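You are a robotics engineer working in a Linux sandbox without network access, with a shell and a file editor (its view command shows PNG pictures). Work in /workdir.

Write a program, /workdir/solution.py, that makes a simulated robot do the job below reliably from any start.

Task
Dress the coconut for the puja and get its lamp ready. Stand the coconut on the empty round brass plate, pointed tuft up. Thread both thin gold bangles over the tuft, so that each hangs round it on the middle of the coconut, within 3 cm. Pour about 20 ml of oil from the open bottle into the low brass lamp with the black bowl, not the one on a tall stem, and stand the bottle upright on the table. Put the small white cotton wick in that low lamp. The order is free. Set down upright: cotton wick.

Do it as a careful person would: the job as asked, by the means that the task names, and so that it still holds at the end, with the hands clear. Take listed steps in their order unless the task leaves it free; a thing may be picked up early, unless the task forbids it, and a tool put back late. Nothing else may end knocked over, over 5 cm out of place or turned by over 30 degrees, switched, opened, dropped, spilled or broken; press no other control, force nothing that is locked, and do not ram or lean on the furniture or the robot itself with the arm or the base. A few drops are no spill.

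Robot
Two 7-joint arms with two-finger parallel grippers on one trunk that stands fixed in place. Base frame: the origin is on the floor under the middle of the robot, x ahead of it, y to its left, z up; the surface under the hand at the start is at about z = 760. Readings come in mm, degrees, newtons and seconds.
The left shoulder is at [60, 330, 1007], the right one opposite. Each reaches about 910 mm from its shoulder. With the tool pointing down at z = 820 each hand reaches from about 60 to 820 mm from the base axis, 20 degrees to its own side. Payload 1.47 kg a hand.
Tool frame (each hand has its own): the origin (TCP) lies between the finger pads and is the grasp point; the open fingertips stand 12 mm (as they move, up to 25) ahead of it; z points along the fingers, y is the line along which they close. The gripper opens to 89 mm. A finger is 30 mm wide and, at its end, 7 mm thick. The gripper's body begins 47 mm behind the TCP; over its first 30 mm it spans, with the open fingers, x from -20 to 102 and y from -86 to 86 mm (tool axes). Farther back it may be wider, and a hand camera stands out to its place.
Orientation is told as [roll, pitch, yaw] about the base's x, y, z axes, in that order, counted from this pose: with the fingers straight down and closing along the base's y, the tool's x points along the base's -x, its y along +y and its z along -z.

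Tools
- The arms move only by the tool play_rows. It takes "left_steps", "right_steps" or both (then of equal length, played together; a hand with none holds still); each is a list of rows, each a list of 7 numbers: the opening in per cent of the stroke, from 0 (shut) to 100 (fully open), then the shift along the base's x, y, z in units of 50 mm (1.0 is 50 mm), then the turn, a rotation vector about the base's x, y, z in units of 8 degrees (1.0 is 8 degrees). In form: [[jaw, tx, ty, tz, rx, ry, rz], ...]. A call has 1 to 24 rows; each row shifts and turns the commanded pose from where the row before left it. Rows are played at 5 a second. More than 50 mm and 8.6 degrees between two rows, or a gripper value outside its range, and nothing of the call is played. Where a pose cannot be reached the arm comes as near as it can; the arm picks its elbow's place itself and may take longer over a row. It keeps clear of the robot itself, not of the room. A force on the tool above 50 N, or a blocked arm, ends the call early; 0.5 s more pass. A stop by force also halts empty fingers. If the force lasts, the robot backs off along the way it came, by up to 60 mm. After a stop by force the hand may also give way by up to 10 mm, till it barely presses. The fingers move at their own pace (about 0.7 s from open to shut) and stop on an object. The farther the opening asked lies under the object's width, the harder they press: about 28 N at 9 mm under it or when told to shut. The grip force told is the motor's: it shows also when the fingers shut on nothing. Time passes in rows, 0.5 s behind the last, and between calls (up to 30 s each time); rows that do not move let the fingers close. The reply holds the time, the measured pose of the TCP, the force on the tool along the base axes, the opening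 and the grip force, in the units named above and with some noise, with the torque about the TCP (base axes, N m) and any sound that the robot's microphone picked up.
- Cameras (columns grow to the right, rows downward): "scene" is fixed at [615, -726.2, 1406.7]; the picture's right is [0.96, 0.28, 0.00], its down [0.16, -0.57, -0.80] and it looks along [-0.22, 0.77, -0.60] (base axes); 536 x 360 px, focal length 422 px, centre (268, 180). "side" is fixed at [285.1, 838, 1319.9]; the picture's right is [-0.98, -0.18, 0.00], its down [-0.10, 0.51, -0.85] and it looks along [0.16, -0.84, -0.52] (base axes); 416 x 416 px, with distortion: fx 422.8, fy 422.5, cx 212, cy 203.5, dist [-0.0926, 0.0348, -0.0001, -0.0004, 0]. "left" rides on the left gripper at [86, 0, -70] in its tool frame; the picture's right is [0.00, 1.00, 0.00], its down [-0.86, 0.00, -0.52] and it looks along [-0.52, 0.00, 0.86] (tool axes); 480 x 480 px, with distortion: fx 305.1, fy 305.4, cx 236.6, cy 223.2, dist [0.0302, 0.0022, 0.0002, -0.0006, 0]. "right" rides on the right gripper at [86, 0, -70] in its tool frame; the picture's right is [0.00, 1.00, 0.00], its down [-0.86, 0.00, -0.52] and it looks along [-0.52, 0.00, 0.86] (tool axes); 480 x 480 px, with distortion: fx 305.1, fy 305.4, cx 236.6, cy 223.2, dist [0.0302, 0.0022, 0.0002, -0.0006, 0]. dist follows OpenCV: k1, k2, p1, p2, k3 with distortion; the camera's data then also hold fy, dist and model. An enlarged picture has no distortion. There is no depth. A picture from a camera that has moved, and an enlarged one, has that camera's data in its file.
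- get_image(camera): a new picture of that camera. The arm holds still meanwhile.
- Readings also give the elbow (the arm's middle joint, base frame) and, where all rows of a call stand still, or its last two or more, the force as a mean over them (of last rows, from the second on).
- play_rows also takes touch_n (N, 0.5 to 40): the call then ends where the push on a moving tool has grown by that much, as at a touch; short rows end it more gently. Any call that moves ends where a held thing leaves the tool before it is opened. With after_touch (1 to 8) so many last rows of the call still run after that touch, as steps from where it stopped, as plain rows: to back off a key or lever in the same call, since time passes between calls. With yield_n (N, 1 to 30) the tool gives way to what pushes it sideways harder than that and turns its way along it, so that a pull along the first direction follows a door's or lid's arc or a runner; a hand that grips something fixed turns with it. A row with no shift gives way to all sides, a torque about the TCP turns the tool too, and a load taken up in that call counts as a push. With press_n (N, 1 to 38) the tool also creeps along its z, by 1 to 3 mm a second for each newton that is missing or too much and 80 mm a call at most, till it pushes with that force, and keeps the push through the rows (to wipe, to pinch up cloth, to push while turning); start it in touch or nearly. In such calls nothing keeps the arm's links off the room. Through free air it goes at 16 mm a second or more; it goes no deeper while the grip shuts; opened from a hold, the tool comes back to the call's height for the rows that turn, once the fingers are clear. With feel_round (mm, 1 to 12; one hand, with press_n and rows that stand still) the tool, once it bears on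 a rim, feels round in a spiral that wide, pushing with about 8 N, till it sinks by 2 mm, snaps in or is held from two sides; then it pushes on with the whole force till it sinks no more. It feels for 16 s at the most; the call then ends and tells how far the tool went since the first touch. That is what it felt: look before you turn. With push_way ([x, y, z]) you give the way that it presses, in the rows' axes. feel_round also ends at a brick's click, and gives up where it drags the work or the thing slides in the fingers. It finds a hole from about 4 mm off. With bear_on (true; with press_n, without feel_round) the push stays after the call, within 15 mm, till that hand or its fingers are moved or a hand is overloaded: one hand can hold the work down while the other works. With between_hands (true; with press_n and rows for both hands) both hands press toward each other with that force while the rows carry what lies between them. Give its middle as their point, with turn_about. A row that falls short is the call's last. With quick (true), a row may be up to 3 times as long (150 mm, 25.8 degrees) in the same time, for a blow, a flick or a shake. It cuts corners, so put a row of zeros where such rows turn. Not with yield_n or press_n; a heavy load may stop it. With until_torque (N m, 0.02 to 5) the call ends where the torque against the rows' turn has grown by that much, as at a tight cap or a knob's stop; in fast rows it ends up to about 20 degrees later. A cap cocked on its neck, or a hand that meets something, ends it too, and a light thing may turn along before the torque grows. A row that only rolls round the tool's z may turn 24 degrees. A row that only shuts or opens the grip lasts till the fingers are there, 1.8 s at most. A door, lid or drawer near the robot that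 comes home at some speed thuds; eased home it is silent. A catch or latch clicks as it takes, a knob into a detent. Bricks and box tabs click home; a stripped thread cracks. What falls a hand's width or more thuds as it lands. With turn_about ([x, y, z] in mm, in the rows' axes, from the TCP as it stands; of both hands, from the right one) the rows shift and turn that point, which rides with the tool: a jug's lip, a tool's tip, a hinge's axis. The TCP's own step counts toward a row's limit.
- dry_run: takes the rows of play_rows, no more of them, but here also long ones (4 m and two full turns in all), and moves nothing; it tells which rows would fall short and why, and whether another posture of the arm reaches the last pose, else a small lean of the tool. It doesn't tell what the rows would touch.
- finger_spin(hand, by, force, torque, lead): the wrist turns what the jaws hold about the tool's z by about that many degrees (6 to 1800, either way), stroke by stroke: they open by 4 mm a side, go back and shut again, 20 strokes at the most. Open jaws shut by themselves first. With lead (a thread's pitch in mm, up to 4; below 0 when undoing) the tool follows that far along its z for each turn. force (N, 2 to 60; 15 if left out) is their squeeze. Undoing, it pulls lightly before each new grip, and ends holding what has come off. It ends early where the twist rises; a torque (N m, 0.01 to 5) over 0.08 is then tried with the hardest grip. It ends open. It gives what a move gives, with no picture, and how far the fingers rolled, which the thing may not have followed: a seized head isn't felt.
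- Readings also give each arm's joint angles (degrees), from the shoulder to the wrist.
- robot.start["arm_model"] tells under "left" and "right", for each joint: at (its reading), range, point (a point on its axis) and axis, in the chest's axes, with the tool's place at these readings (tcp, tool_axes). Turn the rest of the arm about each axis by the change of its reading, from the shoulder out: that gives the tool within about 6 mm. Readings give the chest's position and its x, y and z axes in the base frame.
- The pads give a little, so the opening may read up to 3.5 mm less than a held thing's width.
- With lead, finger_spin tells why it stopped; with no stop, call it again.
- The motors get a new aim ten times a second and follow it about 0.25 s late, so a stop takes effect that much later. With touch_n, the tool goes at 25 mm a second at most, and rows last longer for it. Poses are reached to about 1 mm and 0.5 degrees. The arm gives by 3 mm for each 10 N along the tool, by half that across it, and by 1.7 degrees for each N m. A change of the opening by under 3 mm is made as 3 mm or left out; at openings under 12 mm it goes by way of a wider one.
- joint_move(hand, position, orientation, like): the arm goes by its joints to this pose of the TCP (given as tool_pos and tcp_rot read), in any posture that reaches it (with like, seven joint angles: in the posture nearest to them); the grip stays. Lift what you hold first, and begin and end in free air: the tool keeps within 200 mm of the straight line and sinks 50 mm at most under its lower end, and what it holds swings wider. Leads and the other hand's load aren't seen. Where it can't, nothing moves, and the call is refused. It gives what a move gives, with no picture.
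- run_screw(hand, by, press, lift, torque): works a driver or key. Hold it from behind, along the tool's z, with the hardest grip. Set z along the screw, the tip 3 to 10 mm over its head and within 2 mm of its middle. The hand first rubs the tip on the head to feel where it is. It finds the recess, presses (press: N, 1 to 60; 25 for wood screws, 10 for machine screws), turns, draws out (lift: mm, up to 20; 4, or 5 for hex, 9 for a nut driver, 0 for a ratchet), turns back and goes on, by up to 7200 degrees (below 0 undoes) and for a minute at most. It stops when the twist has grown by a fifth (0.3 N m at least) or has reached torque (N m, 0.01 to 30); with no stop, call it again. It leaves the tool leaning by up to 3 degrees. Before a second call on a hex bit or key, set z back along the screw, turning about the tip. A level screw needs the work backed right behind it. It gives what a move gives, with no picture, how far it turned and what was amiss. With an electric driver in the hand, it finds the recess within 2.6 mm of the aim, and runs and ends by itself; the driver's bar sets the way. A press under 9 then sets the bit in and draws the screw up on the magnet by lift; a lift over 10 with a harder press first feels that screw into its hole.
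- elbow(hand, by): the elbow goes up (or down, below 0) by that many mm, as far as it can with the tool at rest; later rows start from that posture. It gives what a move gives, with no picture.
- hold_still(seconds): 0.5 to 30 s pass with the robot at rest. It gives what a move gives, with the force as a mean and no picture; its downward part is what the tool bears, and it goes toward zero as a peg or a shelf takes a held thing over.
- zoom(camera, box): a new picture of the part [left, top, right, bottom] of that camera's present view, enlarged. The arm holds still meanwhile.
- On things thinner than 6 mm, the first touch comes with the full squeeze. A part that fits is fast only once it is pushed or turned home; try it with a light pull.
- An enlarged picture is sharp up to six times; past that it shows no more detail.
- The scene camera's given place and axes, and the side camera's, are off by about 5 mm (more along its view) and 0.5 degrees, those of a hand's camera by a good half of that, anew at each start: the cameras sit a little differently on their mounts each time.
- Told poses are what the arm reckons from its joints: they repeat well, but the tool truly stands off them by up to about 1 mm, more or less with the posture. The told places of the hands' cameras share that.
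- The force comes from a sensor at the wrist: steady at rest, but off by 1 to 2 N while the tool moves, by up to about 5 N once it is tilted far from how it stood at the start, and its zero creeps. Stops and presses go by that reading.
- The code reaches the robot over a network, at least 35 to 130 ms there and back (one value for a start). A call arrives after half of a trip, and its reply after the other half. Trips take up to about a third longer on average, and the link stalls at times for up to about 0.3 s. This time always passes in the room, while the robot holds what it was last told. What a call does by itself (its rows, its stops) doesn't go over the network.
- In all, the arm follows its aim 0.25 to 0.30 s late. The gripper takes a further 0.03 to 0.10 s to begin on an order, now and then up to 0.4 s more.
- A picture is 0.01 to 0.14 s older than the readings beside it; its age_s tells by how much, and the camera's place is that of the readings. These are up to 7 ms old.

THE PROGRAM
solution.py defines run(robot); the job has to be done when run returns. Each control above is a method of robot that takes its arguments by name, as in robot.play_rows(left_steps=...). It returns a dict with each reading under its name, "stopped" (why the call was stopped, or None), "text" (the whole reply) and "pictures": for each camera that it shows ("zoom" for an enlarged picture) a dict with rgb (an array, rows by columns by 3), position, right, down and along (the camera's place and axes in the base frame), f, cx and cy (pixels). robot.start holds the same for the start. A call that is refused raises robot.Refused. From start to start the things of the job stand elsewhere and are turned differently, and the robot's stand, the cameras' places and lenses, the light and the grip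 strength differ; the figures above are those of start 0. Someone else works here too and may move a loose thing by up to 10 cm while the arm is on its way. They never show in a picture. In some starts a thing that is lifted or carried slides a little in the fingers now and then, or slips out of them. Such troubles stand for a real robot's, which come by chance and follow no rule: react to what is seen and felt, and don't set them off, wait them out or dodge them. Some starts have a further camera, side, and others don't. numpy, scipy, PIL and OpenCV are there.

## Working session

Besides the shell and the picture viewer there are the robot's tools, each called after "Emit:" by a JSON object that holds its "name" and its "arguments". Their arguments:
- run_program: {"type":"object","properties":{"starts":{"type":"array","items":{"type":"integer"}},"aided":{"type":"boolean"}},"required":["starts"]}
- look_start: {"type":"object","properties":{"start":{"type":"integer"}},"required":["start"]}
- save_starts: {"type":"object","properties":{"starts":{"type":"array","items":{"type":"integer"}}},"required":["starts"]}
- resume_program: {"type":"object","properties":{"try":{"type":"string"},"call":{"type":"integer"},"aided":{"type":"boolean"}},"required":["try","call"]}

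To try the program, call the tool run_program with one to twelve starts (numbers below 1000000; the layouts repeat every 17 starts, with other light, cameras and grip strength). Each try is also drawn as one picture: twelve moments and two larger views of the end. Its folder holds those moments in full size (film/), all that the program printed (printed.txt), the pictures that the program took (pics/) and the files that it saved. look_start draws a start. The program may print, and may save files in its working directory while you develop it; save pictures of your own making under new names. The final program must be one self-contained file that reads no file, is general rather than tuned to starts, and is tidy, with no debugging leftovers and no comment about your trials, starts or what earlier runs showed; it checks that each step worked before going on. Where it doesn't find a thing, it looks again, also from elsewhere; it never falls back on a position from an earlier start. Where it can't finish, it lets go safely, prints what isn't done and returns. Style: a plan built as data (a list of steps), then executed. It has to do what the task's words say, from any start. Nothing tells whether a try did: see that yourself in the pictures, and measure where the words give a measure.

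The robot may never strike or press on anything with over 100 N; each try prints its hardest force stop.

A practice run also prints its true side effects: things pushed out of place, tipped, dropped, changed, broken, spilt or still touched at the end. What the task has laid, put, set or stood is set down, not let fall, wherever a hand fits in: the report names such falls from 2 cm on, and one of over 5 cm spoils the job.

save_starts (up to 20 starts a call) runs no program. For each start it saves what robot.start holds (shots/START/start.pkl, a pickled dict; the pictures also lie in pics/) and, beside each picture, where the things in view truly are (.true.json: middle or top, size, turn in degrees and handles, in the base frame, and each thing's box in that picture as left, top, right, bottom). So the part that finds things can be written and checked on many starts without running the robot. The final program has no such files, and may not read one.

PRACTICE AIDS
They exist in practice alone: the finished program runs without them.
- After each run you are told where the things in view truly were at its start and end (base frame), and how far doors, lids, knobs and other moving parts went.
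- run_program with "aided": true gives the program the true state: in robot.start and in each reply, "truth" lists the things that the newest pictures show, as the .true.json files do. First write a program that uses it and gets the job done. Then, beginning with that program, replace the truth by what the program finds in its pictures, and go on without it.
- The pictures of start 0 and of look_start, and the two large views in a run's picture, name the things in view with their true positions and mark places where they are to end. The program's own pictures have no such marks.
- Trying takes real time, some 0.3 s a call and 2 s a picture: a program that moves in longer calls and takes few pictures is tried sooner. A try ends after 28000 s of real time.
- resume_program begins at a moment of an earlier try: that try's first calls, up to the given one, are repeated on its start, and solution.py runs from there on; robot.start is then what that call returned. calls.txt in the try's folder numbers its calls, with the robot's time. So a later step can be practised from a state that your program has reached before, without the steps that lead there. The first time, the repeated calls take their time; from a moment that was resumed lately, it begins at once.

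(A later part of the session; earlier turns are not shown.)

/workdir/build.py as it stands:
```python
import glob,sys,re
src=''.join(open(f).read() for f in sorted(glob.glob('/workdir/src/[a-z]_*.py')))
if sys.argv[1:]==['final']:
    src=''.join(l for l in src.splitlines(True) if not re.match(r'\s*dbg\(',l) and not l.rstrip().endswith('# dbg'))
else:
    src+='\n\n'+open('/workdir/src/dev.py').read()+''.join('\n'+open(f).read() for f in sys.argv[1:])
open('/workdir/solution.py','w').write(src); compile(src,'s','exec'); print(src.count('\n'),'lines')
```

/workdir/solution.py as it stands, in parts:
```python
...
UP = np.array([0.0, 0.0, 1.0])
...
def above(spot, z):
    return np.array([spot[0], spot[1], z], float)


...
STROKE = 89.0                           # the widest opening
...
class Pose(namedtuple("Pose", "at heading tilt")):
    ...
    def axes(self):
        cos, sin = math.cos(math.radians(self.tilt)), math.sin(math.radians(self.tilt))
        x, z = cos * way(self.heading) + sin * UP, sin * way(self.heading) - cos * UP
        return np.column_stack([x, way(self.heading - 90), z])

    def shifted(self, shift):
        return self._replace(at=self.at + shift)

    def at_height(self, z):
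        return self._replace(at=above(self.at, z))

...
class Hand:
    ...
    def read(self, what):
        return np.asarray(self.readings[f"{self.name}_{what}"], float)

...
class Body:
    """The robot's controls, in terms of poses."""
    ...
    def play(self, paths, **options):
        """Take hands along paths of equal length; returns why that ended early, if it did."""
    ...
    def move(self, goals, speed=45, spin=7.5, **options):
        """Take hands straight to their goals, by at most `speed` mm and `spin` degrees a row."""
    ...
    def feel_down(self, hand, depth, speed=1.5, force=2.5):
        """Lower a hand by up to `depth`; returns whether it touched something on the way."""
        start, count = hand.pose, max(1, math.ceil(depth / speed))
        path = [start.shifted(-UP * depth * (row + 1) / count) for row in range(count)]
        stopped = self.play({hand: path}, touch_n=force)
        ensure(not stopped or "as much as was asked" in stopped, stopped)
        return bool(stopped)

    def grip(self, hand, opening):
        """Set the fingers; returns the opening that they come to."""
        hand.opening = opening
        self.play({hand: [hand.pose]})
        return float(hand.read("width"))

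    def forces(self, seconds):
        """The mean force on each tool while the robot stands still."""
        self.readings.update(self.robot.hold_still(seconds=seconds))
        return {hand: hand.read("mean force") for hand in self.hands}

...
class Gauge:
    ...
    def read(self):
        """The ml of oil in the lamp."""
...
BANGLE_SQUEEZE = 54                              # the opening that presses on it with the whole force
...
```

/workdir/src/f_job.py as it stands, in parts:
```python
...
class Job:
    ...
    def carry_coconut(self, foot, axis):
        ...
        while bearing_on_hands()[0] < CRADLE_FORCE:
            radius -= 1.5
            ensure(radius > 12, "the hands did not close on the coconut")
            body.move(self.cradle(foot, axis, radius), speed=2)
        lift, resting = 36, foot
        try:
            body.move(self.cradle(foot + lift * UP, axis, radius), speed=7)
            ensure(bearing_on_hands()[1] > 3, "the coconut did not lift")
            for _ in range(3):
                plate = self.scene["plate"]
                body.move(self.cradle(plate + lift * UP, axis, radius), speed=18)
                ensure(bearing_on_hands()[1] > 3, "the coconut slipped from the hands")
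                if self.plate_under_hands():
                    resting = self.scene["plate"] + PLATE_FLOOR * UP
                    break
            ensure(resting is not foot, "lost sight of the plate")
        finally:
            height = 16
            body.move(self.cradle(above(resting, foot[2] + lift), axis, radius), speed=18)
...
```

```bash
cd /workdir && cat src/dev.py | head -60; sed -n '/^class Body/,/def reaches/p' solution.py | head -120; cat runs/045_start168/calls.txt | sed -n '130,260p' | awk '{printf "%s:%s:%s  ", $1,$2,$4} END {print ""}'
```

```text
_LOG = None
def dbg(*a):
    if _LOG:
        with np.printoptions(precision=1, suppress=True, legacy='1.25'):
            print(*a, file=_LOG, flush=True)
class _Proxy:
    def __init__(s, r): s.r = r; s.start = r.start; s.Refused = r.Refused; s.n = 0
    def __getattr__(s, name):
        def f(**k):
            s.n += 1
            r = getattr(s.r, name)(**k)
            if name == 'play_rows':
                o = [f"#{s.n} t{r['t']}", len(k.get('left_steps') or k.get('right_steps'))]
                for h in ('left', 'right'):
                    if h + '_steps' in k:
                        o += [h[0], r[h+'_tool_pos'], 'F', r[h+'_wrist_force'], 'w', r[h+'_width'], 'J', [round(j) for j in r[h+'_joint angles']]]
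                if r['stopped']: o.append('STOP ' + r['stopped'][:110])
                o += [l[:200] for l in r['text'].split('\n') if 'short' in l or 'sound' in l or 'heard' in l]
                dbg('   ', *o)
            elif name in ('get_image', 'zoom'): dbg('    ', f"#{s.n}", name, k['camera'])
            return r
        return f
def dbg_start(robot):
    global _LOG
    _LOG = open('log.txt', 'w')
    return _Proxy(robot)

def dbg_rel(job, hand, name):
    if 'truth' not in job.body.robot.start: return ''
    t = job.body.robot.get_image(camera=hand.name).get('truth'); t = t['things'] if isinstance(t, dict) else t
    p = hand.read('tool_pos')
    b = sorted([x for x in t if name in x['name']], key=lambda x: np.linalg.norm(np.array(x['centre']) - p))
    return [(hand.pose.axes.T @ (np.array(x['centre']) - p), x['centre'][2], x['tilt']) for x in b[:1]]
class Body:
    """The robot's controls, in terms of poses."""

    def __init__(self, robot):
        self.robot = robot
        self.readings = dict(robot.start)
        self.hands = [Hand(name, self.readings) for name in ("left", "right")]

    def other(self, hand):
        return self.hands[hand is self.hands[0]]

    def nearest(self, spot):
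        return min(self.hands, key=lambda hand: apart(hand.shoulder, spot))

    def play(self, paths, **options):
        """Take hands along paths of equal length; returns why that ended early, if it did."""
        for first in range(0, len(next(iter(paths.values()))), 24):
            parts = {hand: path[first:first + 24] for hand, path in paths.items()}
            reply = self.robot.play_rows(**{f"{hand.name}_steps": hand.rows(part) for hand, part in parts.items()},
                                         **options)
            self.readings.update(reply)
            stopped = reply["stopped"]
            if "out of reach" in reply["text"] and any(hand.misses(part[-1]) > 6 for hand, part in parts.items()):
                stopped = stopped or "a pose is out of reach"
            for hand, part in parts.items():
                hand.pose, hand.axes = part[-1], part[-1].axes
                if stopped:
                    hand.take_stand()
            if stopped:
                return stopped
        return None

    def follow(self, paths, **options):
        stopped = self.play(paths, **options)
        ensure(not stopped, stopped)

    def move(self, goals, speed=45, spin=7.5, **options):
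        """Take hands straight to their goals, by at most `speed` mm and `spin` degrees a row."""
        span = max(max(np.linalg.norm(goal.at - hand.pose.at) / speed,
                       math.hypot(goal.heading - hand.pose.heading, goal.tilt - hand.pose.tilt) / spin)
                   for hand, goal in goals.items())
        shares = eased(max(1, math.ceil(span * math.pi / 2)))
        self.follow({hand: [hand.pose.toward(goal, share) for share in shares] for hand, goal in goals.items()},
                    **options)

    def travel(self, goals, **options):
        """Like move, but up and over all the things; an idle hand makes way."""
        if len(goals) == 1:
            (hand, goal), = goals.items()
            idle = self.other(hand)
            lacking = ELBOW_ROOM - idle.side * (idle.pose.at[1] - goal.at[1])
            if lacking > 0:
                goals = {hand: goal, idle: idle.pose.shifted(lacking * way(90 * idle.side))}
        low = {hand: hand.pose.at_height(HIGH) for hand in goals if hand.pose.at[2] < HIGH - 1}
        if low:
            self.move(low, speed=30)
        self.move({hand: goal.at_height(max(HIGH, goal.at[2])) for hand, goal in goals.items()}, **options)
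        for hand in goals:
            if hand.misses(hand.pose) > 2.5:
                hand.take_stand()
        if any(np.linalg.norm(goal.at - hand.pose.at) > 1 for hand, goal in goals.items()):
            self.move(goals, speed=25)

    def unfold(self, hand, pose, posture):
        """Go by the joints to a pose high in the air, so that the arm is in a known posture."""
        turn = Rotation.from_matrix(pose.axes * [-1, 1, -1]).as_euler("xyz", degrees=True)
        with suppress(self.robot.Refused):
            self.readings.update(self.robot.joint_move(hand=hand.name, position=pose.at.tolist(),
                                                       orientation=turn.tolist(), like=posture))
            hand.take_stand()

    def feel_down(self, hand, depth, speed=1.5, force=2.5):
        """Lower a hand by up to `depth`; returns whether it touched something on the way."""
        start, count = hand.pose, max(1, math.ceil(depth / speed))
        path = [start.shifted(-UP * depth * (row + 1) / count) for row in range(count)]
        stopped = self.play({hand: path}, touch_n=force)
        ensure(not stopped or "as much as was asked" in stopped, stopped)
        return bool(stopped)

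    def grip(self, hand, opening):
        """Set the fingers; returns the opening that they come to."""
        hand.opening = opening
        self.play({hand: [hand.pose]})
        return float(hand.read("width"))

    def forces(self, seconds):
        """The mean force on each tool while the robot stands still."""
        self.readings.update(self.robot.hold_still(seconds=seconds))
        return {hand: hand.read("mean force") for hand in self.hands}

    def reaches(self, paths):
130:143.8:play_rows  131:144.8:play_rows  132:145.8:play_rows  133:146.8:play_rows  134:147.8:play_rows  135:148.8:play_rows  136:149.8:play_rows  137:150.8:play_rows  138:151.8:play_rows  139:152.7:play_rows  140:153.7:play_rows  141:156.1:play_rows  142:161.1:play_rows  143:161.2:get_image  144:161.3:get_image  145:162.2:play_rows  146:163.8:play_rows  147:164.8:play_rows  148:165.8:play_rows  149:166.8:play_rows  150:167.8:play_rows  151:168.8:play_rows  152:169.8:play_rows  153:170.8:play_rows  154:171.8:play_rows  155:173.1:play_rows  156:174.9:play_rows  157:177.1:play_rows  158:179.9:play_rows  159:184.5:play_rows  160:184.6:get_image  161:184.7:get_image  162:188.6:play_rows  163:188.7:zoom  164:189.8:play_rows  165:189.9:zoom  166:192.8:play_rows  167:192.8:get_image  168:192.9:get_image  169:197.2:play_rows  170:197.2:zoom  171:198.4:play_rows  172:198.5:zoom  173:202.3:play_rows  174:202.4:zoom  175:204.9:play_rows  176:205.0:zoom  177:206.7:play_rows  178:209.6:play_rows  179:210.4:play_rows  180:211.4:play_rows  181:212.2:play_rows  182:213.2:play_rows  183:214.2:play_rows  184:215.8:play_rows  185:218.4:play_rows  186:223.8:play_rows  187:225.6:joint_move  188:226.3:play_rows  189:226.4:get_image  190:226.5:get_image  191:230.6:play_rows  192:230.6:zoom  193:231.8:play_rows  194:231.9:zoom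  195:235.7:play_rows  196:235.8:zoom  197:238.3:play_rows  198:238.3:zoom  199:240.1:play_rows  200:243.0:play_rows  201:243.8:play_rows  202:244.8:play_rows  203:245.6:play_rows  204:246.6:play_rows  205:247.6:play_rows  206:249.2:play_rows  207:251.8:play_rows  208:257.2:play_rows  209:258.0:play_rows  210:258.1:get_image  211:258.1:get_image  212:262.4:play_rows  213:262.5:zoom  214:263.7:play_rows  215:263.7:zoom  216:269.2:play_rows  217:269.2:zoom  218:271.8:play_rows  219:271.8:zoom  220:273.6:play_rows  221:276.5:play_rows  222:277.3:play_rows  223:278.3:play_rows  224:279.1:play_rows  225:280.1:play_rows  226:281.1:play_rows  227:282.5:play_rows  228:283.5:play_rows  229:286.0:play_rows  230:286.8:play_rows  231:289.2:play_rows  232:294.6:play_rows  233:295.4:play_rows  234:295.5:get_image  235:295.6:get_image  236:299.2:play_rows  237:299.2:zoom  238:300.4:play_rows  239:300.5:zoom  240:304.5:play_rows  241:304.6:zoom  242:307.1:play_rows  243:307.2:zoom  244:308.9:play_rows  245:311.9:play_rows  246:312.7:play_rows  247:313.7:play_rows  248:314.5:play_rows  249:315.5:play_rows  250:316.5:play_rows  251:317.9:play_rows  252:318.9:play_rows  253:321.9:play_rows  254:323.1:play_rows  255:324.0:play_rows  256:324.8:play_rows  257:327.0:play_rows  258:327.8:play_rows  259:329.3:play_rows  260:330.7:play_rows  
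```

```bash
cd /workdir && cat > hooks/closeb.py <<'EOF'
def run(robot):
    body = Body(robot)
    hand = min(body.hands, key=lambda h: h.read("tool_pos")[2])
    hand.opening = 100 * 0 + STROKE
    def show(tag):
        r = robot.get_image(camera=hand.name)
        t = r.get('truth') or []
        t = t['things'] if isinstance(t, dict) else t
        p = np.array(hand.read('tool_pos'))
        b = sorted([x for x in t if 'bangle' in x['name']], key=lambda x: np.linalg.norm(np.array(x['centre']) - p))[:1]
        print(tag, p, 'F', hand.read('wrist_force'), 'w', hand.read('width'), 'g', hand.read('grasp_force'),
              [((hand.pose.axes.T @ (np.array(x['centre']) - p)).round(1), x['centre'][2], x['tilt']) for x in b])
    show('start')
    for rise, opening in ((4, 78), (2.2, 72)):
        body.play({hand: [hand.pose.shifted(rise * UP)]})
        body.grip(hand, opening)
        show(opening)
    body.grip(hand, BANGLE_SQUEEZE)
    show(BANGLE_SQUEEZE)
    body.forces(1.0)
    show('later')
EOF
python3 build.py hooks/closeb.py; sed -n '/^class Hand/,/^class Body/p' solution.py
```

```text
1350 lines
class Hand:
    """One arm: its readings and the pose that it was last sent to."""

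    def __init__(self, name, readings):
        self.name, self.readings = name, readings
        self.shoulder = SHOULDERS[name]
        self.side = 1 if name == "left" else -1
        self.opening = STROKE
        self.picture = None   # the latest of its camera
        self.take_stand()

    def read(self, what):
        return np.asarray(self.readings[f"{self.name}_{what}"], float)

    def facing(self, spot):
        return bearing(self.shoulder, spot)

    def misses(self, pose):
        return np.linalg.norm(self.read("tool_pos") - pose.at)

    def take_stand(self):
        """Go on from where the tool is; the last joint tells how far round it has wound."""
        at = self.read("tool_pos")
        self.axes = Rotation.from_euler("xyz", self.read("tcp_rot"), degrees=True).as_matrix() * [-1, 1, -1]
        heading = bearing((0, 0), self.axes[:, 1]) + 90
        tilt = math.degrees(math.atan2(self.axes[:, 2] @ way(heading), -self.axes[2, 2]))
        wound = self.facing(at) + self.side * self.read("joint angles")[6]
        self.pose = Pose(at, near_heading(heading, wound), tilt)

    def rows(self, path):
        rows, at, axes = [], self.pose.at, self.axes
        for pose in path:
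            turn = Rotation.from_matrix(pose.axes @ axes.T).as_rotvec(degrees=True)
            rows.append([100 * self.opening / STROKE, *((pose.at - at) / 50).tolist(), *(turn / 8).tolist()])
            at, axes = pose.at, pose.axes
        return rows


class Body:
```

Emit:
{"name": "resume_program", "arguments": {"try": "045_start169", "call": 223, "aided": true}}

```text
start 169: the program ran to its end; ended at 266 s after 11 calls; force stops 0; side effects: bangle is still touched; picture: runs/046_start169/film.png
truly, at the start (base frame, mm): coconut middle [580.0, 150.0, 838.0], turned -90.0 degrees; brass flower plate middle [545.0, -20.0, 769.0], turned -90.0 degrees; gold bangle middle [436.0, 227.0, 762.0], turned -46.0 degrees; gold bangle middle [497.0, -194.0, 762.0], turned -157.0 degrees; lamp oil bottle middle [461.0, -283.0, 834.0], turned -82.0 degrees; low brass lamp middle [640.0, -325.0, 781.0], turned -4.0 degrees; puja table top [770.0, 0.0, 760.0], turned -90.0 degrees; cotton wick middle [371.0, 398.0, 774.0], turned 175.0 degrees; kubera lamp top [640.0, -319.0, 782.0], turned -4.0 degrees
truly, at the end (base frame, mm): coconut middle [549.0, -24.0, 842.0], turned -89.0 degrees; brass flower plate middle [545.0, -20.0, 769.0], turned -90.0 degrees; gold bangle middle [549.0, -25.0, 874.0], turned -20.0 degrees; gold bangle middle [497.0, -194.0, 762.0], turned -157.0 degrees; lamp oil bottle middle [461.0, -284.0, 834.0], turned -81.0 degrees; low brass lamp middle [640.0, -325.0, 781.0], turned -4.0 degrees; puja table top [770.0, 0.0, 760.0], turned -90.0 degrees; cotton wick middle [371.0, 398.0, 774.0], turned 175.0 degrees; kubera lamp top [640.0, -319.0, 782.0], turned -4.0 degrees; oil bottle cap middle [650.0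, -420.0, 767.0], turned -90.0 degrees; rubber key tag middle [761.0, -3.0, 783.0], turned to -0.0 degrees (shut 0.0, open 100.0); large split ring middle [776.0, -18.0, 769.0], turned to -0.0 degrees (shut 0.0, open 110.0); brass lever key middle [800.0, -21.0, 773.0], turned 72.0 degrees; dimple key middle [783.0, 18.0, 768.0], turned -5.0 degrees; medallion middle [811.0, -31.0, 769.0], turned to 0.0 degrees (shut 0.0, open 100.0); copper puja dish middle [800.0, 0.0, 778.0], turned -90.0 degrees
truly, parts that move: locker door turns from 0 (shut) to 120 (open) degrees: 0 at the start, 0 to 0 on the way, 0 at the end; rubber key tag turns from 0 (shut) to 100 (open) degrees: -0 at the start, -0 to -0 on the way, -0 at the end; large split ring turns from 0 (shut) to 110 (open) degrees: -0 at the start, -0 to -0 on the way, -0 at the end; medallion turns from 0 (shut) to 100 (open) degrees: 0 at the start, 0 to 0 on the way, 0 at the end
start [ 497.  -192.2  773.4] F [-0.7  0.3  0.8] w 88.7 g 0.2 [(array([-1.7, -0.5, 11.4]), 762.0, 0)]
78 [ 497.3 -192.2  777.5] F [0.5 0.3 1.1] w 78.1 g 0.7 [(array([-1.6, -0.8, 15.5]), 762.0, 0)]
72 [ 496.7 -192.4  779.6] F [-0.1  0.1  0.2] w 71.6 g 0.1 [(array([-1.6, -0.2, 17.6]), 762.0, 0)]
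54 [ 497.4 -192.1  780.7] F [1.3 0.6 2.1] w 68.0 g 28.0 [(array([-1.7, -0.9, 18.7]), 762.0, 0)]
later [ 497.3 -192.1  780.7] F [1.3 0.7 2.3] w 68.0 g 28.1 [(array([-1.7, -0.8, 18.7]), 762.0, 0)]
```

```bash
cd /workdir && cat > hooks/state.py <<'EOF'
def run(robot):
    body = Body(robot)
    hand = min(body.hands, key=lambda h: h.read("tool_pos")[2])
    print(robot.start['text'][:900])
    def show(tag):
        r = robot.get_image(camera=hand.name)
        t = r.get('truth') or []
        t = t['things'] if isinstance(t, dict) else t
        p = np.array(hand.read('tool_pos'))
        b = sorted([x for x in t if 'bangle' in x['name']], key=lambda x: np.linalg.norm(np.array(x['centre']) - p))[:1]
        print(tag, p, 'F', hand.read('wrist_force'), 'w', hand.read('width'), 'g', hand.read('grasp_force'),
              [((hand.pose.axes.T @ (np.array(x['centre']) - p)).round(1), x['centre'][2], x['tilt']) for x in b])
    show('start')
    body.forces(1.0)
    show('later')
EOF
python3 build.py hooks/state.py
```

```text
1344 lines
```

Emit:
{"name": "resume_program", "arguments": {"try": "045_start169", "call": 228, "aided": true}}

```text
start 169: the program ran to its end; ended at 266 s after 3 calls; force stops 0; side effects: none; picture: runs/047_start169/film.png
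truly, at the start (base frame, mm): coconut middle [580.0, 150.0, 838.0], turned -90.0 degrees; brass flower plate middle [545.0, -20.0, 769.0], turned -90.0 degrees; gold bangle middle [436.0, 227.0, 762.0], turned -46.0 degrees; gold bangle middle [497.0, -194.0, 762.0], turned -157.0 degrees; lamp oil bottle middle [461.0, -283.0, 834.0], turned -82.0 degrees; low brass lamp middle [640.0, -325.0, 781.0], turned -4.0 degrees; puja table top [770.0, 0.0, 760.0], turned -90.0 degrees; cotton wick middle [371.0, 398.0, 774.0], turned 175.0 degrees; kubera lamp top [640.0, -319.0, 782.0], turned -4.0 degrees
truly, at the end (base frame, mm): coconut middle [549.0, -24.0, 842.0], turned -89.0 degrees; brass flower plate middle [545.0, -20.0, 769.0], turned -90.0 degrees; gold bangle middle [549.0, -25.0, 874.0], turned -20.0 degrees; gold bangle middle [486.0, -197.0, 762.0], turned -156.0 degrees; lamp oil bottle middle [461.0, -284.0, 834.0], turned -81.0 degrees; low brass lamp middle [640.0, -325.0, 781.0], turned -4.0 degrees; puja table top [770.0, 0.0, 760.0], turned -90.0 degrees; cotton wick middle [371.0, 398.0, 774.0], turned 175.0 degrees; kubera lamp top [640.0, -319.0, 782.0], turned -4.0 degrees; oil bottle cap middle [650.0, -420.0, 767.0], turned -90.0 degrees; rubber key tag middle [761.0, -3.0, 783.0], turned to -0.0 degrees (shut 0.0, open 100.0); large split ring middle [776.0, -18.0, 769.0], turned to -0.0 degrees (shut 0.0, open 110.0); brass lever key middle [800.0, -21.0, 773.0], turned 72.0 degrees; dimple key middle [783.0, 18.0, 768.0], turned -5.0 degrees; medallion middle [811.0, -31.0, 769.0], turned to 0.0 degrees (shut 0.0, open 100.0); copper puja dish middle [800.0, 0.0, 778.0], turned -90.0 degrees
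truly, parts that move: rubber key tag turns from 0 (shut) to 100 (open) degrees: -0 at the start, -0 to -0 on the way, -0 at the end; large split ring turns from 0 (shut) to 110 (open) degrees: -0 at the start, -0 to -0 on the way, -0 at the end; medallion turns from 0 (shut) to 100 (open) degrees: 0 at the start, 0 to 0 on the way, 0 at the end
t: 264.8
left_tool_pos: [372.2, 330.6, 1142.8]
left_tcp_rot: [0.4, 37.0, -179.6]
left_wrist_force: [-0.5, -0.9, 0.1]
left_mean force: [-0.43, -0.9, 0.05]
left_wrist_torque: [0.11, -0.03, 0.09]
left_width: 88.7
left_grasp_force: 0.0
left_joint angles: [-24.3, -63.9, 12.5, 146.6, 23.3, 61.4, -19.6]
left_elbow: [-155.0, 221.0, 1181.9]
right_tool_pos: [500.7, -190.2, 786.2]
right_tcp_rot: [-0.1, -0.1, -72.9]
right_wrist_force: [3.7, 2.4, 10.9]
right_mean force: [1.32, 1.05, 5.73]
right_wrist_torque: [-0.12, 0.24, -0.03]
right_width: 56.4
right_grasp_force: 6.6
right_joint angles: [-31.1, 24.6, 48.6, 128.6, -30.1, 38.7, -67.9]
right_elbow: [212.1, -376.0, 1259.1]
right joints allow a turn about the tool's z of: [270.0, -130.0]
chest position: [-0.1, 0.2, 1007.0]
chest axes: [[1.0, 0.0, 0.0001], [0.0, 1.0, -0.0001], [-0.0001, 0.0001, 1.0]]
start [ 500.7 -190.2  786.2] F [ 3.7  2.4 10.9] w 56.4 g 6.6 [(array([-1.9, -6.6, 22.2]), 764.0, 3)]
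later [ 497.6 -192.2  782.7] F [-0.2  0.   8.2] w 54.0 g 2.3 [(array([ -1.1, -12.5,  20.7]), 762.0, 0)]
```

Emit:
{"name": "resume_program", "arguments": {"try": "045_start168", "call": 183, "aided": true}}

```text
start 168: the program ran to its end; ended at 216 s after 3 calls; force stops 0; side effects: bangle is still touched; picture: runs/048_start168/film.png
truly, at the start (base frame, mm): coconut middle [523.0, 276.0, 838.0], turned -83.0 degrees; brass flower plate middle [495.0, 30.0, 769.0], turned -90.0 degrees; gold bangle middle [383.0, 308.0, 762.0], turned 152.0 degrees; gold bangle middle [554.0, -186.0, 762.0], turned 8.0 degrees; lamp oil bottle middle [675.0, -369.0, 834.0], turned 0.0 degrees; low brass lamp middle [390.0, -239.0, 781.0], turned -66.0 degrees; puja table top [720.0, 50.0, 760.0], turned -90.0 degrees; cotton wick middle [373.0, 446.0, 774.0], turned 140.0 degrees; kubera lamp top [395.0, -237.0, 782.0], turned -66.0 degrees
truly, at the end (base frame, mm): coconut middle [493.0, 34.0, 842.0], turned -82.0 degrees; brass flower plate middle [495.0, 30.0, 769.0], turned -90.0 degrees; gold bangle middle [383.0, 308.0, 762.0], turned 152.0 degrees; gold bangle middle [553.0, -187.0, 762.0], turned 7.0 degrees; lamp oil bottle middle [676.0, -370.0, 834.0], turned 4.0 degrees; low brass lamp middle [390.0, -239.0, 781.0], turned -66.0 degrees; puja table top [720.0, 50.0, 760.0], turned -90.0 degrees; cotton wick middle [373.0, 446.0, 774.0], turned 140.0 degrees; kubera lamp top [395.0, -237.0, 782.0], turned -66.0 degrees; oil bottle cap middle [600.0, -370.0, 767.0], turned -90.0 degrees; camphor burner middle [777.0, -237.0, 773.0], turned 0.0 degrees; rubber key tag middle [711.0, 47.0, 783.0], turned to -0.1 degrees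 (shut 0.0, open 100.0); medallion middle [761.0, 19.0, 769.0], turned to 0.0 degrees (shut 0.0, open 100.0); brass lever key middle [750.0, 29.0, 773.0], turned 72.0 degrees; copper puja dish middle [750.0, 50.0, 778.0], turned -90.0 degrees; dimple key middle [733.0, 68.0, 768.0], turned -5.0 degrees
truly, parts that move: locker lock turns from 0 (shut) to 90 (open) degrees: 0 at the start, 0 to 0 on the way, 0 at the end; locker door turns from 0 (shut) to 120 (open) degrees: 0 at the start, 0 to 0 on the way, 0 at the end; rubber key tag turns from 0 (shut) to 100 (open) degrees: -0 at the start, -0.1 to -0 on the way, -0.1 at the end; large split ring turns from 0 (shut) to 110 (open) degrees: -0 at the start, -0 to -0 on the way, -0 at the end; medallion turns from 0 (shut) to 100 (open) degrees: 0 at the start, 0 to 0 on the way, 0 at the end
t: 214.2
left_tool_pos: [372.0, 379.8, 1142.6]
left_tcp_rot: [-0.1, 37.1, -179.9]
left_wrist_force: [0.2, -0.4, -0.3]
left_mean force: [0.12, -0.28, -0.4]
left_wrist_torque: [0.03, 0.0, 0.04]
left_width: 88.8
left_grasp_force: 0.1
left_joint angles: [-32.4, -61.3, 9.5, 145.8, 26.2, 62.3, -30.6]
left_elbow: [-131.0, 198.0, 1193.2]
right_tool_pos: [556.0, -185.5, 785.9]
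right_tcp_rot: [0.2, 0.2, -73.4]
right_wrist_force: [-0.8, -0.2, 8.6]
right_mean force: [-1.06, 0.21, 5.77]
right_wrist_torque: [-0.17, 0.01, -0.05]
right_width: 53.5
right_grasp_force: 3.2
right_joint angles: [-116.3, -36.6, 128.8, 115.4, 39.8, 46.9, -117.3]
right_elbow: [186.1, -168.0, 1221.9]
right joints allow a turn about the tool's z of: [310.0, -80.0]
chest position: [-0.2, -0.0, 1007.1]
chest axes: [[1.0, 0.0, 0.0002], [0.0, 1.0, 0.0], [-0.0002, 0.0, 1.0]]
start [ 556.  -185.5  785.9] F [-0.8 -0.2  8.6] w 53.5 g 3.2 [(array([-0.7, -3.3, 23.9]), 762.0, 0)]
later [ 556.  -185.5  785.9] F [-0.6  0.   8.6] w 53.5 g 3.0 [(array([-0.7, -3.3, 23.9]), 762.0, 0)]
```

```bash
cd /workdir && grep -n "def fingertips" -A6 solution.py; sed -n '/^PLAN/,/^def run/p' solution.py; sed -n '/def thread_bangle/,/def take_bangle/p' solution.py; cat > hooks/closeb2.py <<'EOF'
def run(robot):
    body = Body(robot)
    hand = min(body.hands, key=lambda h: h.read("tool_pos")[2])
    rng = np.random.default_rng(1)
    def truth():
        r = robot.get_image(camera=hand.name)
        t = r.get('truth') or []
        t = t['things'] if isinstance(t, dict) else t
        p = np.array(hand.read('tool_pos'))
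        return np.array(sorted([x for x in t if 'bangle' in x['name']], key=lambda x: np.linalg.norm(np.array(x['centre']) - p))[0]['centre'], float)
    base = hand.pose._replace(tilt=0)
    variants = {'A 4/2.2 staged': [(4, 78), (2.2, 72)], 'B 4/2.2': [(4, 78), (2.2, None)], 'C 4/1.2': [(4, 78), (1.2, None)], 'D 4/0': [(4, 78)], 'E 4/1.2 staged': [(4, 78), (1.2, 72)]}
    res = {k: [] for k in variants}
    c = None
    for rep in range(10):
        for name, stages in variants.items():
            body.move({hand: hand.pose.at_height(790)}, speed=10)
            body.grip(hand, STROKE)
            if c is None: c = truth()
            at = above(c, 772 + 16) + np.r_[rng.uniform(-2, 2, 2), 0]
            body.move({hand: base._replace(at=at)}, speed=15)
            body.feel_down(hand, 24)
            z0 = hand.pose.at[2]
            for rise, opening in stages:
                body.play({hand: [hand.pose.shifted(rise * UP)]})
                if opening: body.grip(hand, opening)
            w = body.grip(hand, 54)
            res[name].append((round(z0, 1), round(w, 1), float(hand.read('wrist_force')[2])))
            c = None
            if w < 62:
                body.move({hand: hand.pose.at_height(795)}, speed=10)
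            else:
                body.grip(hand, 78)
    for k, v in res.items():
        print(k, 'ok', sum(62 < x[1] < 72 for x in v), [tuple(float(y) for y in x) for x in v])
EOF
python3 build.py hooks/closeb2.py
```

```text
225:def fingertips(opening):
226-    """How far the fingertips stand ahead of the tool's centre."""
227-    return float(np.interp(opening, [27, 49, 62, 71, 80, 89], [25, 23.1, 20.5, 18.6, 15.6, 12]))
228-
229-
230-def eased(count):
231-    """Shares of a way that starts and ends gently."""
PLAN = [
    Step("pour the oil and stand the bottle back", Job.pour_oil, {"ml": 20.0}, 5),
    Step("stand the coconut on the plate", Job.stand_coconut, {}, 12),
    Step("thread the first bangle", Job.thread_bangle, {"count": 1}, 10),
    Step("thread the second bangle", Job.thread_bangle, {"count": 2}, 10),
    Step("stand the wick in the lamp", Job.place_wick, {}, 8),
    Step("see that the coconut is still on the plate", Job.stand_coconut, {}, 3),
    Step("see that the bottle still stands", Job.see_bottle, {}, 1),
    Step("take the hands clear", Job.withdraw, {}, 3),
]


def execute(robot, job, step):
    """Tries a step until it goes through; returns whether it did."""
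    for job.setbacks in range(step.tries):
        try:
            step.action(job, **step.arguments)
            return True
        except (Setback, robot.Refused) as trouble:
            print(f"{step.name}: {trouble}")
            dbg('SETBACK', step.name, trouble)
            job.untangle()
    return False


def run(robot):
    def thread_bangle(self, count):
        """Hang one more bangle round the tuft, which makes `count` of them."""
        self.survey("coconut", "plate")
        if not self.bangles_on_table():
            self.clear_plate()
            self.survey("coconut", "bangle")
        self.scene.things["bangle"].sort(key=lambda bangle: apart(bangle, self.scene["plate"]) < OFF_PLATE)
        hand = self.body.nearest(self.scene["bangle"])
        plate, coconut = self.inspect(hand, "plate"), self.upright_coconut(hand)
        try:
            self.take_bangle(hand)
            self.regrip_bangle(hand, plate)
            self.hang_bangle(hand, coconut)
        finally:
            self.body.grip(hand, STROKE)
        view = self.from_above(hand, coconut)
        hung = view.find(HUNG_BANGLE, coconut, 10, sizes=NEAR_SIZES)
        dbg('hung', hung)
        ensure(hung, "the bangle is not round the tuft")
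        self.survey("coconut")
        loose = len(self.bangles_on_table()) + bool(view.leaning_bangle(plate))
        ensure(loose <= BANGLES - count, "the bangle has fallen beside the coconut")

    # ------------------------------------------------ the wick

    def wick_in_lamp(self, hand):
        """Whether the wick is in the lamp; seen from above, it must show no stem beside its bulb."""
        lamp = self.scene["lamp"]
        self.body.travel({hand: Pose.placing(CAMERA, lamp + 320 * UP, hand.facing(lamp), 22)})
        floor = lamp + LAMP_FLOOR * UP
        view = self.body.look_closely(hand, floor, 55)
        found = view.find(OILED_WICK, floor, 22)
        if found:
            grid = level_grid(found[0].at + 8 * UP, 20, 0.5)
            radius = np.linalg.norm(grid - grid[40, 40], axis=-1)
            cotton = binary_erosion(view.sample(view.colours["grey"], grid) > 0.5, iterations=3)
            stem = cotton[(radius > 11) & (radius < 18)].sum() * 0.25
            dbg('wick', found[0], 'stem', stem)
            ensure(stem < 5, "the wick lies in the lamp")
        return bool(found)

    def carry_wick(self, hand, foot, onto=None):
        """Take the wick by its stem and stand it at `foot`, which is on the thing `onto` or on the table."""
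        body = self.body
        body.grip(hand, 32)
        pick = self.roomiest(hand, self.scene["wick"] + WICK_GRIP * UP, 32, ["wick"])
        pick = pick._replace(at=self.close_in(hand, "wick", pick) + WICK_GRIP * UP)
        body.move({hand: pick}, speed=8, touch_n=4)
        width = body.grip(hand, 0)
        dbg('wick width', width)
        goal = self.roomiest(hand, foot + WICK_GRIP * UP, 20, ["wick", onto])
        try:
            ensure(1.0 < width < 7, "the fingers did not close on the wick")
            self.carry_low(hand, goal, "wick")
            if onto:
                place = self.confirm(body.look(hand), onto, 16, MARKS[onto]._replace(least=0.2))
                goal = goal._replace(at=above(place, goal.at[2]))
            ensure(hand.read("width") > 1.0, "the wick slipped from the fingers")
        except Setback:
            goal = pick
            if hand.read("width") > 1.0:
                self.carry_low(hand, goal, "wick")
            raise
        finally:
            if hand.read("width") > 1.0:
                body.move({hand: goal.shifted(12 * UP)}, speed=12)
                body.feel_down(hand, 16, speed=1, force=1.5)
                dbg('wick down', hand.pose.at, goal.at)
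            body.grip(hand, 20)
            body.move({hand: hand.pose.shifted(30 * UP)}, speed=8)

    def place_wick(self):
        self.survey("lamp")
        if not self.scene.things["wick"]:
            if self.wick_in_lamp(self.body.nearest(self.scene["lamp"])):
                return
            self.survey("wick", "lamp")
        hand = self.body.nearest(self.scene["lamp"])
        if apart(hand.shoulder, self.scene["wick"]) > 650:
            spot = self.scene.bare_spot(self.body.hands, self.scene["wick"], self.scene["lamp"])
            self.carry_wick(self.body.other(hand), spot)
            self.survey("wick", "lamp")
        lamp = self.inspect(hand, "lamp")
        self.carry_wick(hand, lamp + LAMP_FLOOR * UP, "lamp")
        ensure(self.wick_in_lamp(hand), "the wick is not in the lamp")


# ---------------------------------------------------------------- the plan

Step = namedtuple("Step", "name action arguments tries")
PLAN = [
    Step("pour the oil and stand the bottle back", Job.pour_oil, {"ml": 20.0}, 5),
    Step("stand the coconut on the plate", Job.stand_coconut, {}, 12),
    Step("thread the first bangle", Job.thread_bangle, {"count": 1}, 10),
    Step("thread the second bangle", Job.thread_bangle, {"count": 2}, 10),
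    Step("stand the wick in the lamp", Job.place_wick, {}, 8),
    Step("see that the coconut is still on the plate", Job.stand_coconut, {}, 3),
    Step("see that the bottle still stands", Job.see_bottle, {}, 1),
    Step("take the hands clear", Job.withdraw, {}, 3),
]


def execute(robot, job, step):
    """Tries a step until it goes through; returns whether it did."""
    for job.setbacks in range(step.tries):
        try:
            step.action(job, **step.arguments)
            return True
        except (Setback, robot.Refused) as trouble:
            print(f"{step.name}: {trouble}")
            dbg('SETBACK', step.name, trouble)
            job.untangle()
    return False


def run(robot):
    robot = dbg_start(robot)  # dbg
    job = Job(robot)
    undone = [step.name for step in PLAN if not execute(robot, job, step)]
    print("Not done: " + "; ".join(undone) if undone else "All steps are done.")


_LOG = None
def dbg(*a):
    if _LOG:
        with np.printoptions(precision=1, suppress=True, legacy='1.25'):
            print(*a, file=_LOG, flush=True)
class _Proxy:
    def __init__(s, r): s.r = r; s.start = r.start; s.Refused = r.Refused; s.n = 0
    def __getattr__(s, name):
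        def f(**k):
            s.n += 1
            r = getattr(s.r, name)(**k)
            if name == 'play_rows':
                o = [f"#{s.n} t{r['t']}", len(k.get('left_steps') or k.get('right_steps'))]
                for h in ('left', 'right'):
                    if h + '_steps' in k:
                        o += [h[0], r[h+'_tool_pos'], 'F', r[h+'_wrist_force'], 'w', r[h+'_width'], 'J', [round(j) for j in r[h+'_joint angles']]]
                if r['stopped']: o.append('STOP ' + r['stopped'][:110])
                o += [l[:200] for l in r['text'].split('\n') if 'short' in l or 'sound' in l or 'heard' in l]
                dbg('   ', *o)
            elif name in ('get_image', 'zoom'): dbg('    ', f"#{s.n}", name, k['camera'])
            return r
        return f
def dbg_start(robot):
    global _LOG
    _LOG = open('log.txt', 'w')
    return _Proxy(robot)

def dbg_rel(job, hand, name):
    if 'truth' not in job.body.robot.start: return ''
    t = job.body.robot.get_image(camera=hand.name).get('truth'); t = t['things'] if isinstance(t, dict) else t
    p = hand.read('tool_pos')
    b = sorted([x for x in t if name in x['name']], key=lambda x: np.linalg.norm(np.array(x['centre']) - p))
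    return [(hand.pose.axes.T @ (np.array(x['centre']) - p), x['centre'][2], x['tilt']) for x in b[:1]]

def run(robot):
    body = Body(robot)
    hand = min(body.hands, key=lambda h: h.read("tool_pos")[2])
    print(robot.start['text'][:900])
    def show(tag):
        r = robot.get_image(camera=hand.name)
        t = r.get('truth') or []
        t = t['things'] if isinstance(t, dict) else t
        p = np.array(hand.read('tool_pos'))
        b = sorted([x for x in t if 'bangle' in x['name']], key=lambda x: np.linalg.norm(np.array(x['centre']) - p))[:1]
        print(tag, p, 'F', hand.read('wrist_force'), 'w', hand.read('width'), 'g', hand.read('grasp_force'),
              [((hand.pose.axes.T @ (np.array(x['centre']) - p)).round(1), x['centre'][2], x['tilt']) for x in b])
    show('start')
    body.forces(1.0)
    show('later')
1364 lines
```

Emit:
{"name": "resume_program", "arguments": {"try": "045_start169", "call": 223, "aided": true}}

```text
start 169: the program crashed; ended at 336 s after 72 calls; force stops 0; side effects: bangle is still touched; picture: runs/049_start169/film.png
truly, at the start (base frame, mm): coconut middle [580.0, 150.0, 838.0], turned -90.0 degrees; brass flower plate middle [545.0, -20.0, 769.0], turned -90.0 degrees; gold bangle middle [436.0, 227.0, 762.0], turned -46.0 degrees; gold bangle middle [497.0, -194.0, 762.0], turned -157.0 degrees; lamp oil bottle middle [461.0, -283.0, 834.0], turned -82.0 degrees; low brass lamp middle [640.0, -325.0, 781.0], turned -4.0 degrees; puja table top [770.0, 0.0, 760.0], turned -90.0 degrees; cotton wick middle [371.0, 398.0, 774.0], turned 175.0 degrees; kubera lamp top [640.0, -319.0, 782.0], turned -4.0 degrees
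truly, at the end (base frame, mm): coconut middle [549.0, -24.0, 842.0], turned -89.0 degrees; brass flower plate middle [545.0, -20.0, 769.0], turned -90.0 degrees; gold bangle middle [549.0, -25.0, 874.0], turned -20.0 degrees; gold bangle middle [490.0, -195.0, 762.0], turned -153.0 degrees; lamp oil bottle middle [461.0, -284.0, 834.0], turned -81.0 degrees; low brass lamp middle [640.0, -325.0, 781.0], turned -4.0 degrees; puja table top [770.0, 0.0, 760.0], turned -90.0 degrees; cotton wick middle [371.0, 398.0, 774.0], turned 175.0 degrees; kubera lamp top [640.0, -319.0, 782.0], turned -4.0 degrees; oil bottle cap middle [650.0, -420.0, 767.0], turned -90.0 degrees; rubber key tag middle [761.0, -3.0, 783.0], turned to -0.0 degrees (shut 0.0, open 100.0); large split ring middle [776.0, -18.0, 769.0], turned to -0.0 degrees (shut 0.0, open 110.0); brass lever key middle [800.0, -21.0, 773.0], turned 72.0 degrees; dimple key middle [783.0, 18.0, 768.0], turned -5.0 degrees; medallion middle [811.0, -31.0, 769.0], turned to 0.0 degrees (shut 0.0, open 100.0); copper puja dish middle [800.0, 0.0, 778.0], turned -90.0 degrees
truly, parts that move: rubber key tag turns from 0 (shut) to 100 (open) degrees: -0 at the start, -0 to -0 on the way, -0 at the end; large split ring turns from 0 (shut) to 110 (open) degrees: -0 at the start, -0 to -0 on the way, -0 at the end; medallion turns from 0 (shut) to 100 (open) degrees: 0 at the start, 0 to 0 on the way, 0 at the end
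Traceback (most recent call last):
  File "solution.py", line 1360, in run
    body.move({hand: hand.pose.at_height(795)}, speed=10)
    ~~~~~~~~~^^^^^^^^^^^^^^^^^^^^^^^^^^^^^^^^^^^^^^^^^^^^
  File "solution.py", line 315, in move
    self.follow({hand: [hand.pose.toward(goal, share) for share in shares] for hand, goal in goals.items()},
    ~~~~~~~~~~~^^^^^^^^^^^^^^^^^^^^^^^^^^^^^^^^^^^^^^^^^^^^^^^^^^^^^^^^^^^^^^^^^^^^^^^^^^^^^^^^^^^^^^^^^^^^^
  File "solution.py", line 307, in follow
    ensure(not stopped, stopped)
    ~~~~~~^^^^^^^^^^^^^^^^^^^^^^
  File "solution.py", line 25, in ensure
    raise Setback(trouble)
<run_path>.Setback: stopped in row 1 (right hand): the held thing left the tool; the commanded pose is now the measured one
```

```bash
cd /workdir && python3 - <<'EOF'
s=open('hooks/closeb2.py').read()
s=s.replace("""                body.move({hand: hand.pose.at_height(795)}, speed=10)
""","""                for _ in range(3):
                    if not body.play({hand: [hand.pose.at_height(795)]}): break
""")
s=s.replace("""            body.move({hand: hand.pose.at_height(790)}, speed=10)
""","""            body.play({hand: [hand.pose.at_height(790)]})
""")
s=s.replace("""            c = None
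            if w""","""            c = None
            if not 62 < w < 72: print(name, res[name][-1])
            if w""")
open('hooks/closeb2.py','w').write(s)
EOF
python3 build.py hooks/closeb2.py
```

```text
1366 lines
```

Emit:
{"name": "resume_program", "arguments": {"try": "045_start169", "call": 223, "aided": true}}

```text
start 169: the program ran to its end; ended at 799 s after 513 calls; force stops 0; side effects: none; picture: runs/050_start169/film.png
truly, at the start (base frame, mm): coconut middle [580.0, 150.0, 838.0], turned -90.0 degrees; brass flower plate middle [545.0, -20.0, 769.0], turned -90.0 degrees; gold bangle middle [436.0, 227.0, 762.0], turned -46.0 degrees; gold bangle middle [497.0, -194.0, 762.0], turned -157.0 degrees; lamp oil bottle middle [461.0, -283.0, 834.0], turned -82.0 degrees; low brass lamp middle [640.0, -325.0, 781.0], turned -4.0 degrees; puja table top [770.0, 0.0, 760.0], turned -90.0 degrees; cotton wick middle [371.0, 398.0, 774.0], turned 175.0 degrees; kubera lamp top [640.0, -319.0, 782.0], turned -4.0 degrees
truly, at the end (base frame, mm): coconut middle [549.0, -24.0, 842.0], turned -89.0 degrees; brass flower plate middle [545.0, -20.0, 769.0], turned -90.0 degrees; gold bangle middle [549.0, -25.0, 874.0], turned -20.0 degrees; gold bangle middle [452.0, -201.0, 762.0], turned -148.0 degrees; lamp oil bottle middle [461.0, -284.0, 834.0], turned -81.0 degrees; low brass lamp middle [640.0, -325.0, 781.0], turned -4.0 degrees; puja table top [770.0, 0.0, 760.0], turned -90.0 degrees; cotton wick middle [371.0, 398.0, 774.0], turned 175.0 degrees; kubera lamp top [640.0, -319.0, 782.0], turned -4.0 degrees; oil bottle cap middle [650.0, -420.0, 767.0], turned -90.0 degrees; rubber key tag middle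 [761.0, -3.0, 783.0], turned to -0.0 degrees (shut 0.0, open 100.0); large split ring middle [776.0, -18.0, 769.0], turned to -0.0 degrees (shut 0.0, open 110.0); dimple key middle [783.0, 18.0, 768.0], turned -5.0 degrees; brass lever key middle [800.0, -21.0, 773.0], turned 72.0 degrees; medallion middle [811.0, -31.0, 769.0], turned to 0.0 degrees (shut 0.0, open 100.0); copper puja dish middle [800.0, 0.0, 778.0], turned -90.0 degrees
truly, parts that move: rubber key tag turns from 0 (shut) to 100 (open) degrees: -0 at the start, -0 to -0 on the way, -0 at the end; large split ring turns from 0 (shut) to 110 (open) degrees: -0 at the start, -0 to -0 on the way, -0 at the end; medallion turns from 0 (shut) to 100 (open) degrees: 0 at the start, 0 to 0 on the way, 0 at the end
A 4/2.2 staged (np.float64(774.0), 55.7, 9.5)
C 4/1.2 (np.float64(773.5), 56.4, 11.5)
A 4/2.2 staged (np.float64(773.7), 54.0, 2.1)
B 4/2.2 (np.float64(773.8), 55.3, 13.2)
A 4/2.2 staged ok 8 [(774.0, 55.7, 9.5), (773.7, 67.6, 2.6), (773.7, 54.0, 2.1), (773.2, 66.3, 3.1), (773.5, 66.3, 2.7), (773.3, 66.3, 3.0), (773.6, 66.3, 3.0), (773.6, 66.3, 2.7), (773.3, 66.3, 2.9), (773.7, 66.3, 2.7)]
B 4/2.2 ok 9 [(773.8, 68.0, 2.5), (773.5, 67.6, 2.2), (773.3, 66.3, 3.3), (773.7, 66.3, 2.7), (773.5, 66.3, 2.8), (773.6, 66.3, 2.8), (773.7, 66.3, 2.5), (773.5, 66.3, 2.8), (773.8, 55.3, 13.2), (773.5, 66.3, 3.2)]
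C 4/1.2 ok 9 [(773.4, 68.0, 4.3), (773.5, 56.4, 11.5), (773.5, 66.3, 5.7), (773.7, 66.3, 4.6), (773.8, 66.3, 4.5), (773.8, 66.3, 5.8), (773.6, 66.3, 4.1), (773.5, 66.3, 3.7), (773.7, 66.3, 4.2), (773.4, 66.3, 3.8)]
D 4/0 ok 10 [(773.8, 68.0, 6.6), (773.3, 66.9, 7.1), (773.5, 66.3, 9.0), (773.6, 66.3, 8.8), (773.6, 66.3, 9.2), (773.4, 66.3, 9.6), (773.5, 66.3, 8.5), (773.4, 66.3, 8.4), (773.4, 66.3, 7.7), (773.7, 66.3, 6.5)]
E 4/1.2 staged ok 10 [(773.7, 67.6, 6.6), (773.4, 66.9, 4.3), (773.5, 66.3, 6.6), (773.6, 66.3, 6.1), (773.5, 66.3, 7.2), (774.0, 66.3, 6.1), (773.5, 66.3, 6.8), (773.8, 66.3, 3.9), (773.6, 66.3, 7.1), (773.9, 66.3, 4.8)]
```

```bash
cd /workdir && python3 - <<'EOF'
import re
s=open('hooks/closeb2.py').read()
s=re.sub(r"variants = .*", "variants = {'A 4/2.2': [(4, 78), (2.2, 72)], 'F 4/0.6': [(4, 78), (0.6, 72)], 'G 4/0': [(4, 78)]}", s)
s=s.replace("range(10)","range(24)")
s=s.replace("base._replace(at=at)","base._replace(at=at, heading=base.heading + rng.uniform(-20, 20))")
s=s.replace("res[name].append((round(z0, 1), round(w, 1)","res[name].append((round(float(z0), 1), round(w, 1)")
s=s.replace("[tuple(float(y) for y in x) for x in v])","[x[1:] for x in v])")
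open('hooks/closeb2.py','w').write(s)
EOF
python3 build.py hooks/closeb2.py
```

```text
1366 lines
```

Emit:
{"name": "resume_program", "arguments": {"try": "045_start169", "call": 223, "aided": true}}

```text
start 169: the program ran to its end; ended at 1075 s after 746 calls; force stops 0; side effects: none; picture: runs/051_start169/film.png
truly, at the start (base frame, mm): coconut middle [580.0, 150.0, 838.0], turned -90.0 degrees; brass flower plate middle [545.0, -20.0, 769.0], turned -90.0 degrees; gold bangle middle [436.0, 227.0, 762.0], turned -46.0 degrees; gold bangle middle [497.0, -194.0, 762.0], turned -157.0 degrees; lamp oil bottle middle [461.0, -283.0, 834.0], turned -82.0 degrees; low brass lamp middle [640.0, -325.0, 781.0], turned -4.0 degrees; puja table top [770.0, 0.0, 760.0], turned -90.0 degrees; cotton wick middle [371.0, 398.0, 774.0], turned 175.0 degrees; kubera lamp top [640.0, -319.0, 782.0], turned -4.0 degrees
truly, at the end (base frame, mm): coconut middle [549.0, -24.0, 842.0], turned -89.0 degrees; brass flower plate middle [545.0, -20.0, 769.0], turned -90.0 degrees; gold bangle middle [549.0, -25.0, 874.0], turned -20.0 degrees; gold bangle middle [450.0, -198.0, 762.0], turned -154.0 degrees; lamp oil bottle middle [461.0, -284.0, 834.0], turned -81.0 degrees; low brass lamp middle [640.0, -325.0, 781.0], turned -4.0 degrees; puja table top [770.0, 0.0, 760.0], turned -90.0 degrees; cotton wick middle [371.0, 398.0, 774.0], turned 175.0 degrees; kubera lamp top [640.0, -319.0, 782.0], turned -4.0 degrees; oil bottle cap middle [650.0, -420.0, 767.0], turned -90.0 degrees; rubber key tag middle [761.0, -3.0, 783.0], turned to -0.0 degrees (shut 0.0, open 100.0); large split ring middle [776.0, -18.0, 769.0], turned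 to -0.0 degrees (shut 0.0, open 110.0); dimple key middle [783.0, 18.0, 768.0], turned -5.0 degrees; brass lever key middle [800.0, -21.0, 773.0], turned 72.0 degrees; medallion middle [811.0, -31.0, 769.0], turned to 0.0 degrees (shut 0.0, open 100.0); copper puja dish middle [800.0, 0.0, 778.0], turned -90.0 degrees
truly, parts that move: rubber key tag turns from 0 (shut) to 100 (open) degrees: -0 at the start, -0 to -0 on the way, -0 at the end; large split ring turns from 0 (shut) to 110 (open) degrees: -0 at the start, -0 to -0 on the way, -0 at the end; medallion turns from 0 (shut) to 100 (open) degrees: 0 at the start, 0 to 0 on the way, 0 at the end
A 4/2.2 (774.1, 54.7, 12.8)
A 4/2.2 (773.8, 55.3, 14.1)
A 4/2.2 ok 22 [(67.6, 2.0), (68.0, 2.6), (68.4, 2.3), (67.3, 3.0), (68.0, 2.5), (68.4, 1.4), (67.6, 2.4), (54.7, 12.8), (68.4, 2.4), (55.3, 14.1), (67.6, 2.8), (67.6, 2.8), (66.3, 3.1), (68.0, 2.6), (66.3, 2.1), (67.6, 3.5), (66.9, 2.5), (68.4, 2.4), (68.4, 2.2), (68.0, 2.4), (66.3, 4.5), (68.4, 3.1), (68.4, 2.7), (67.3, 3.5)]
F 4/0.6 ok 24 [(67.6, 5.4), (66.3, 8.4), (67.3, 8.3), (68.4, 8.2), (68.0, 6.0), (68.4, 7.4), (68.0, 6.6), (68.0, 5.3), (67.6, 4.6), (67.6, 6.4), (68.0, 6.6), (68.4, 5.6), (68.0, 5.8), (68.4, 5.2), (68.4, 5.2), (68.0, 5.4), (67.3, 5.2), (66.3, 8.3), (66.3, 8.8), (68.0, 5.2), (66.9, 7.3), (68.4, 6.9), (68.4, 7.4), (68.0, 6.5)]
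G 4/0 ok 24 [(68.4, 5.3), (67.3, 7.1), (68.4, 6.6), (67.6, 6.6), (68.0, 7.4), (68.0, 6.8), (68.4, 5.2), (68.0, 6.5), (68.4, 5.6), (67.3, 7.1), (67.3, 7.8), (67.3, 5.7), (67.3, 7.2), (67.3, 6.8), (68.4, 6.3), (67.6, 6.7), (66.9, 7.2), (66.3, 8.1), (68.0, 7.5), (67.3, 7.2), (68.0, 6.6), (67.6, 8.4), (68.4, 6.5), (68.4, 7.0)]
```

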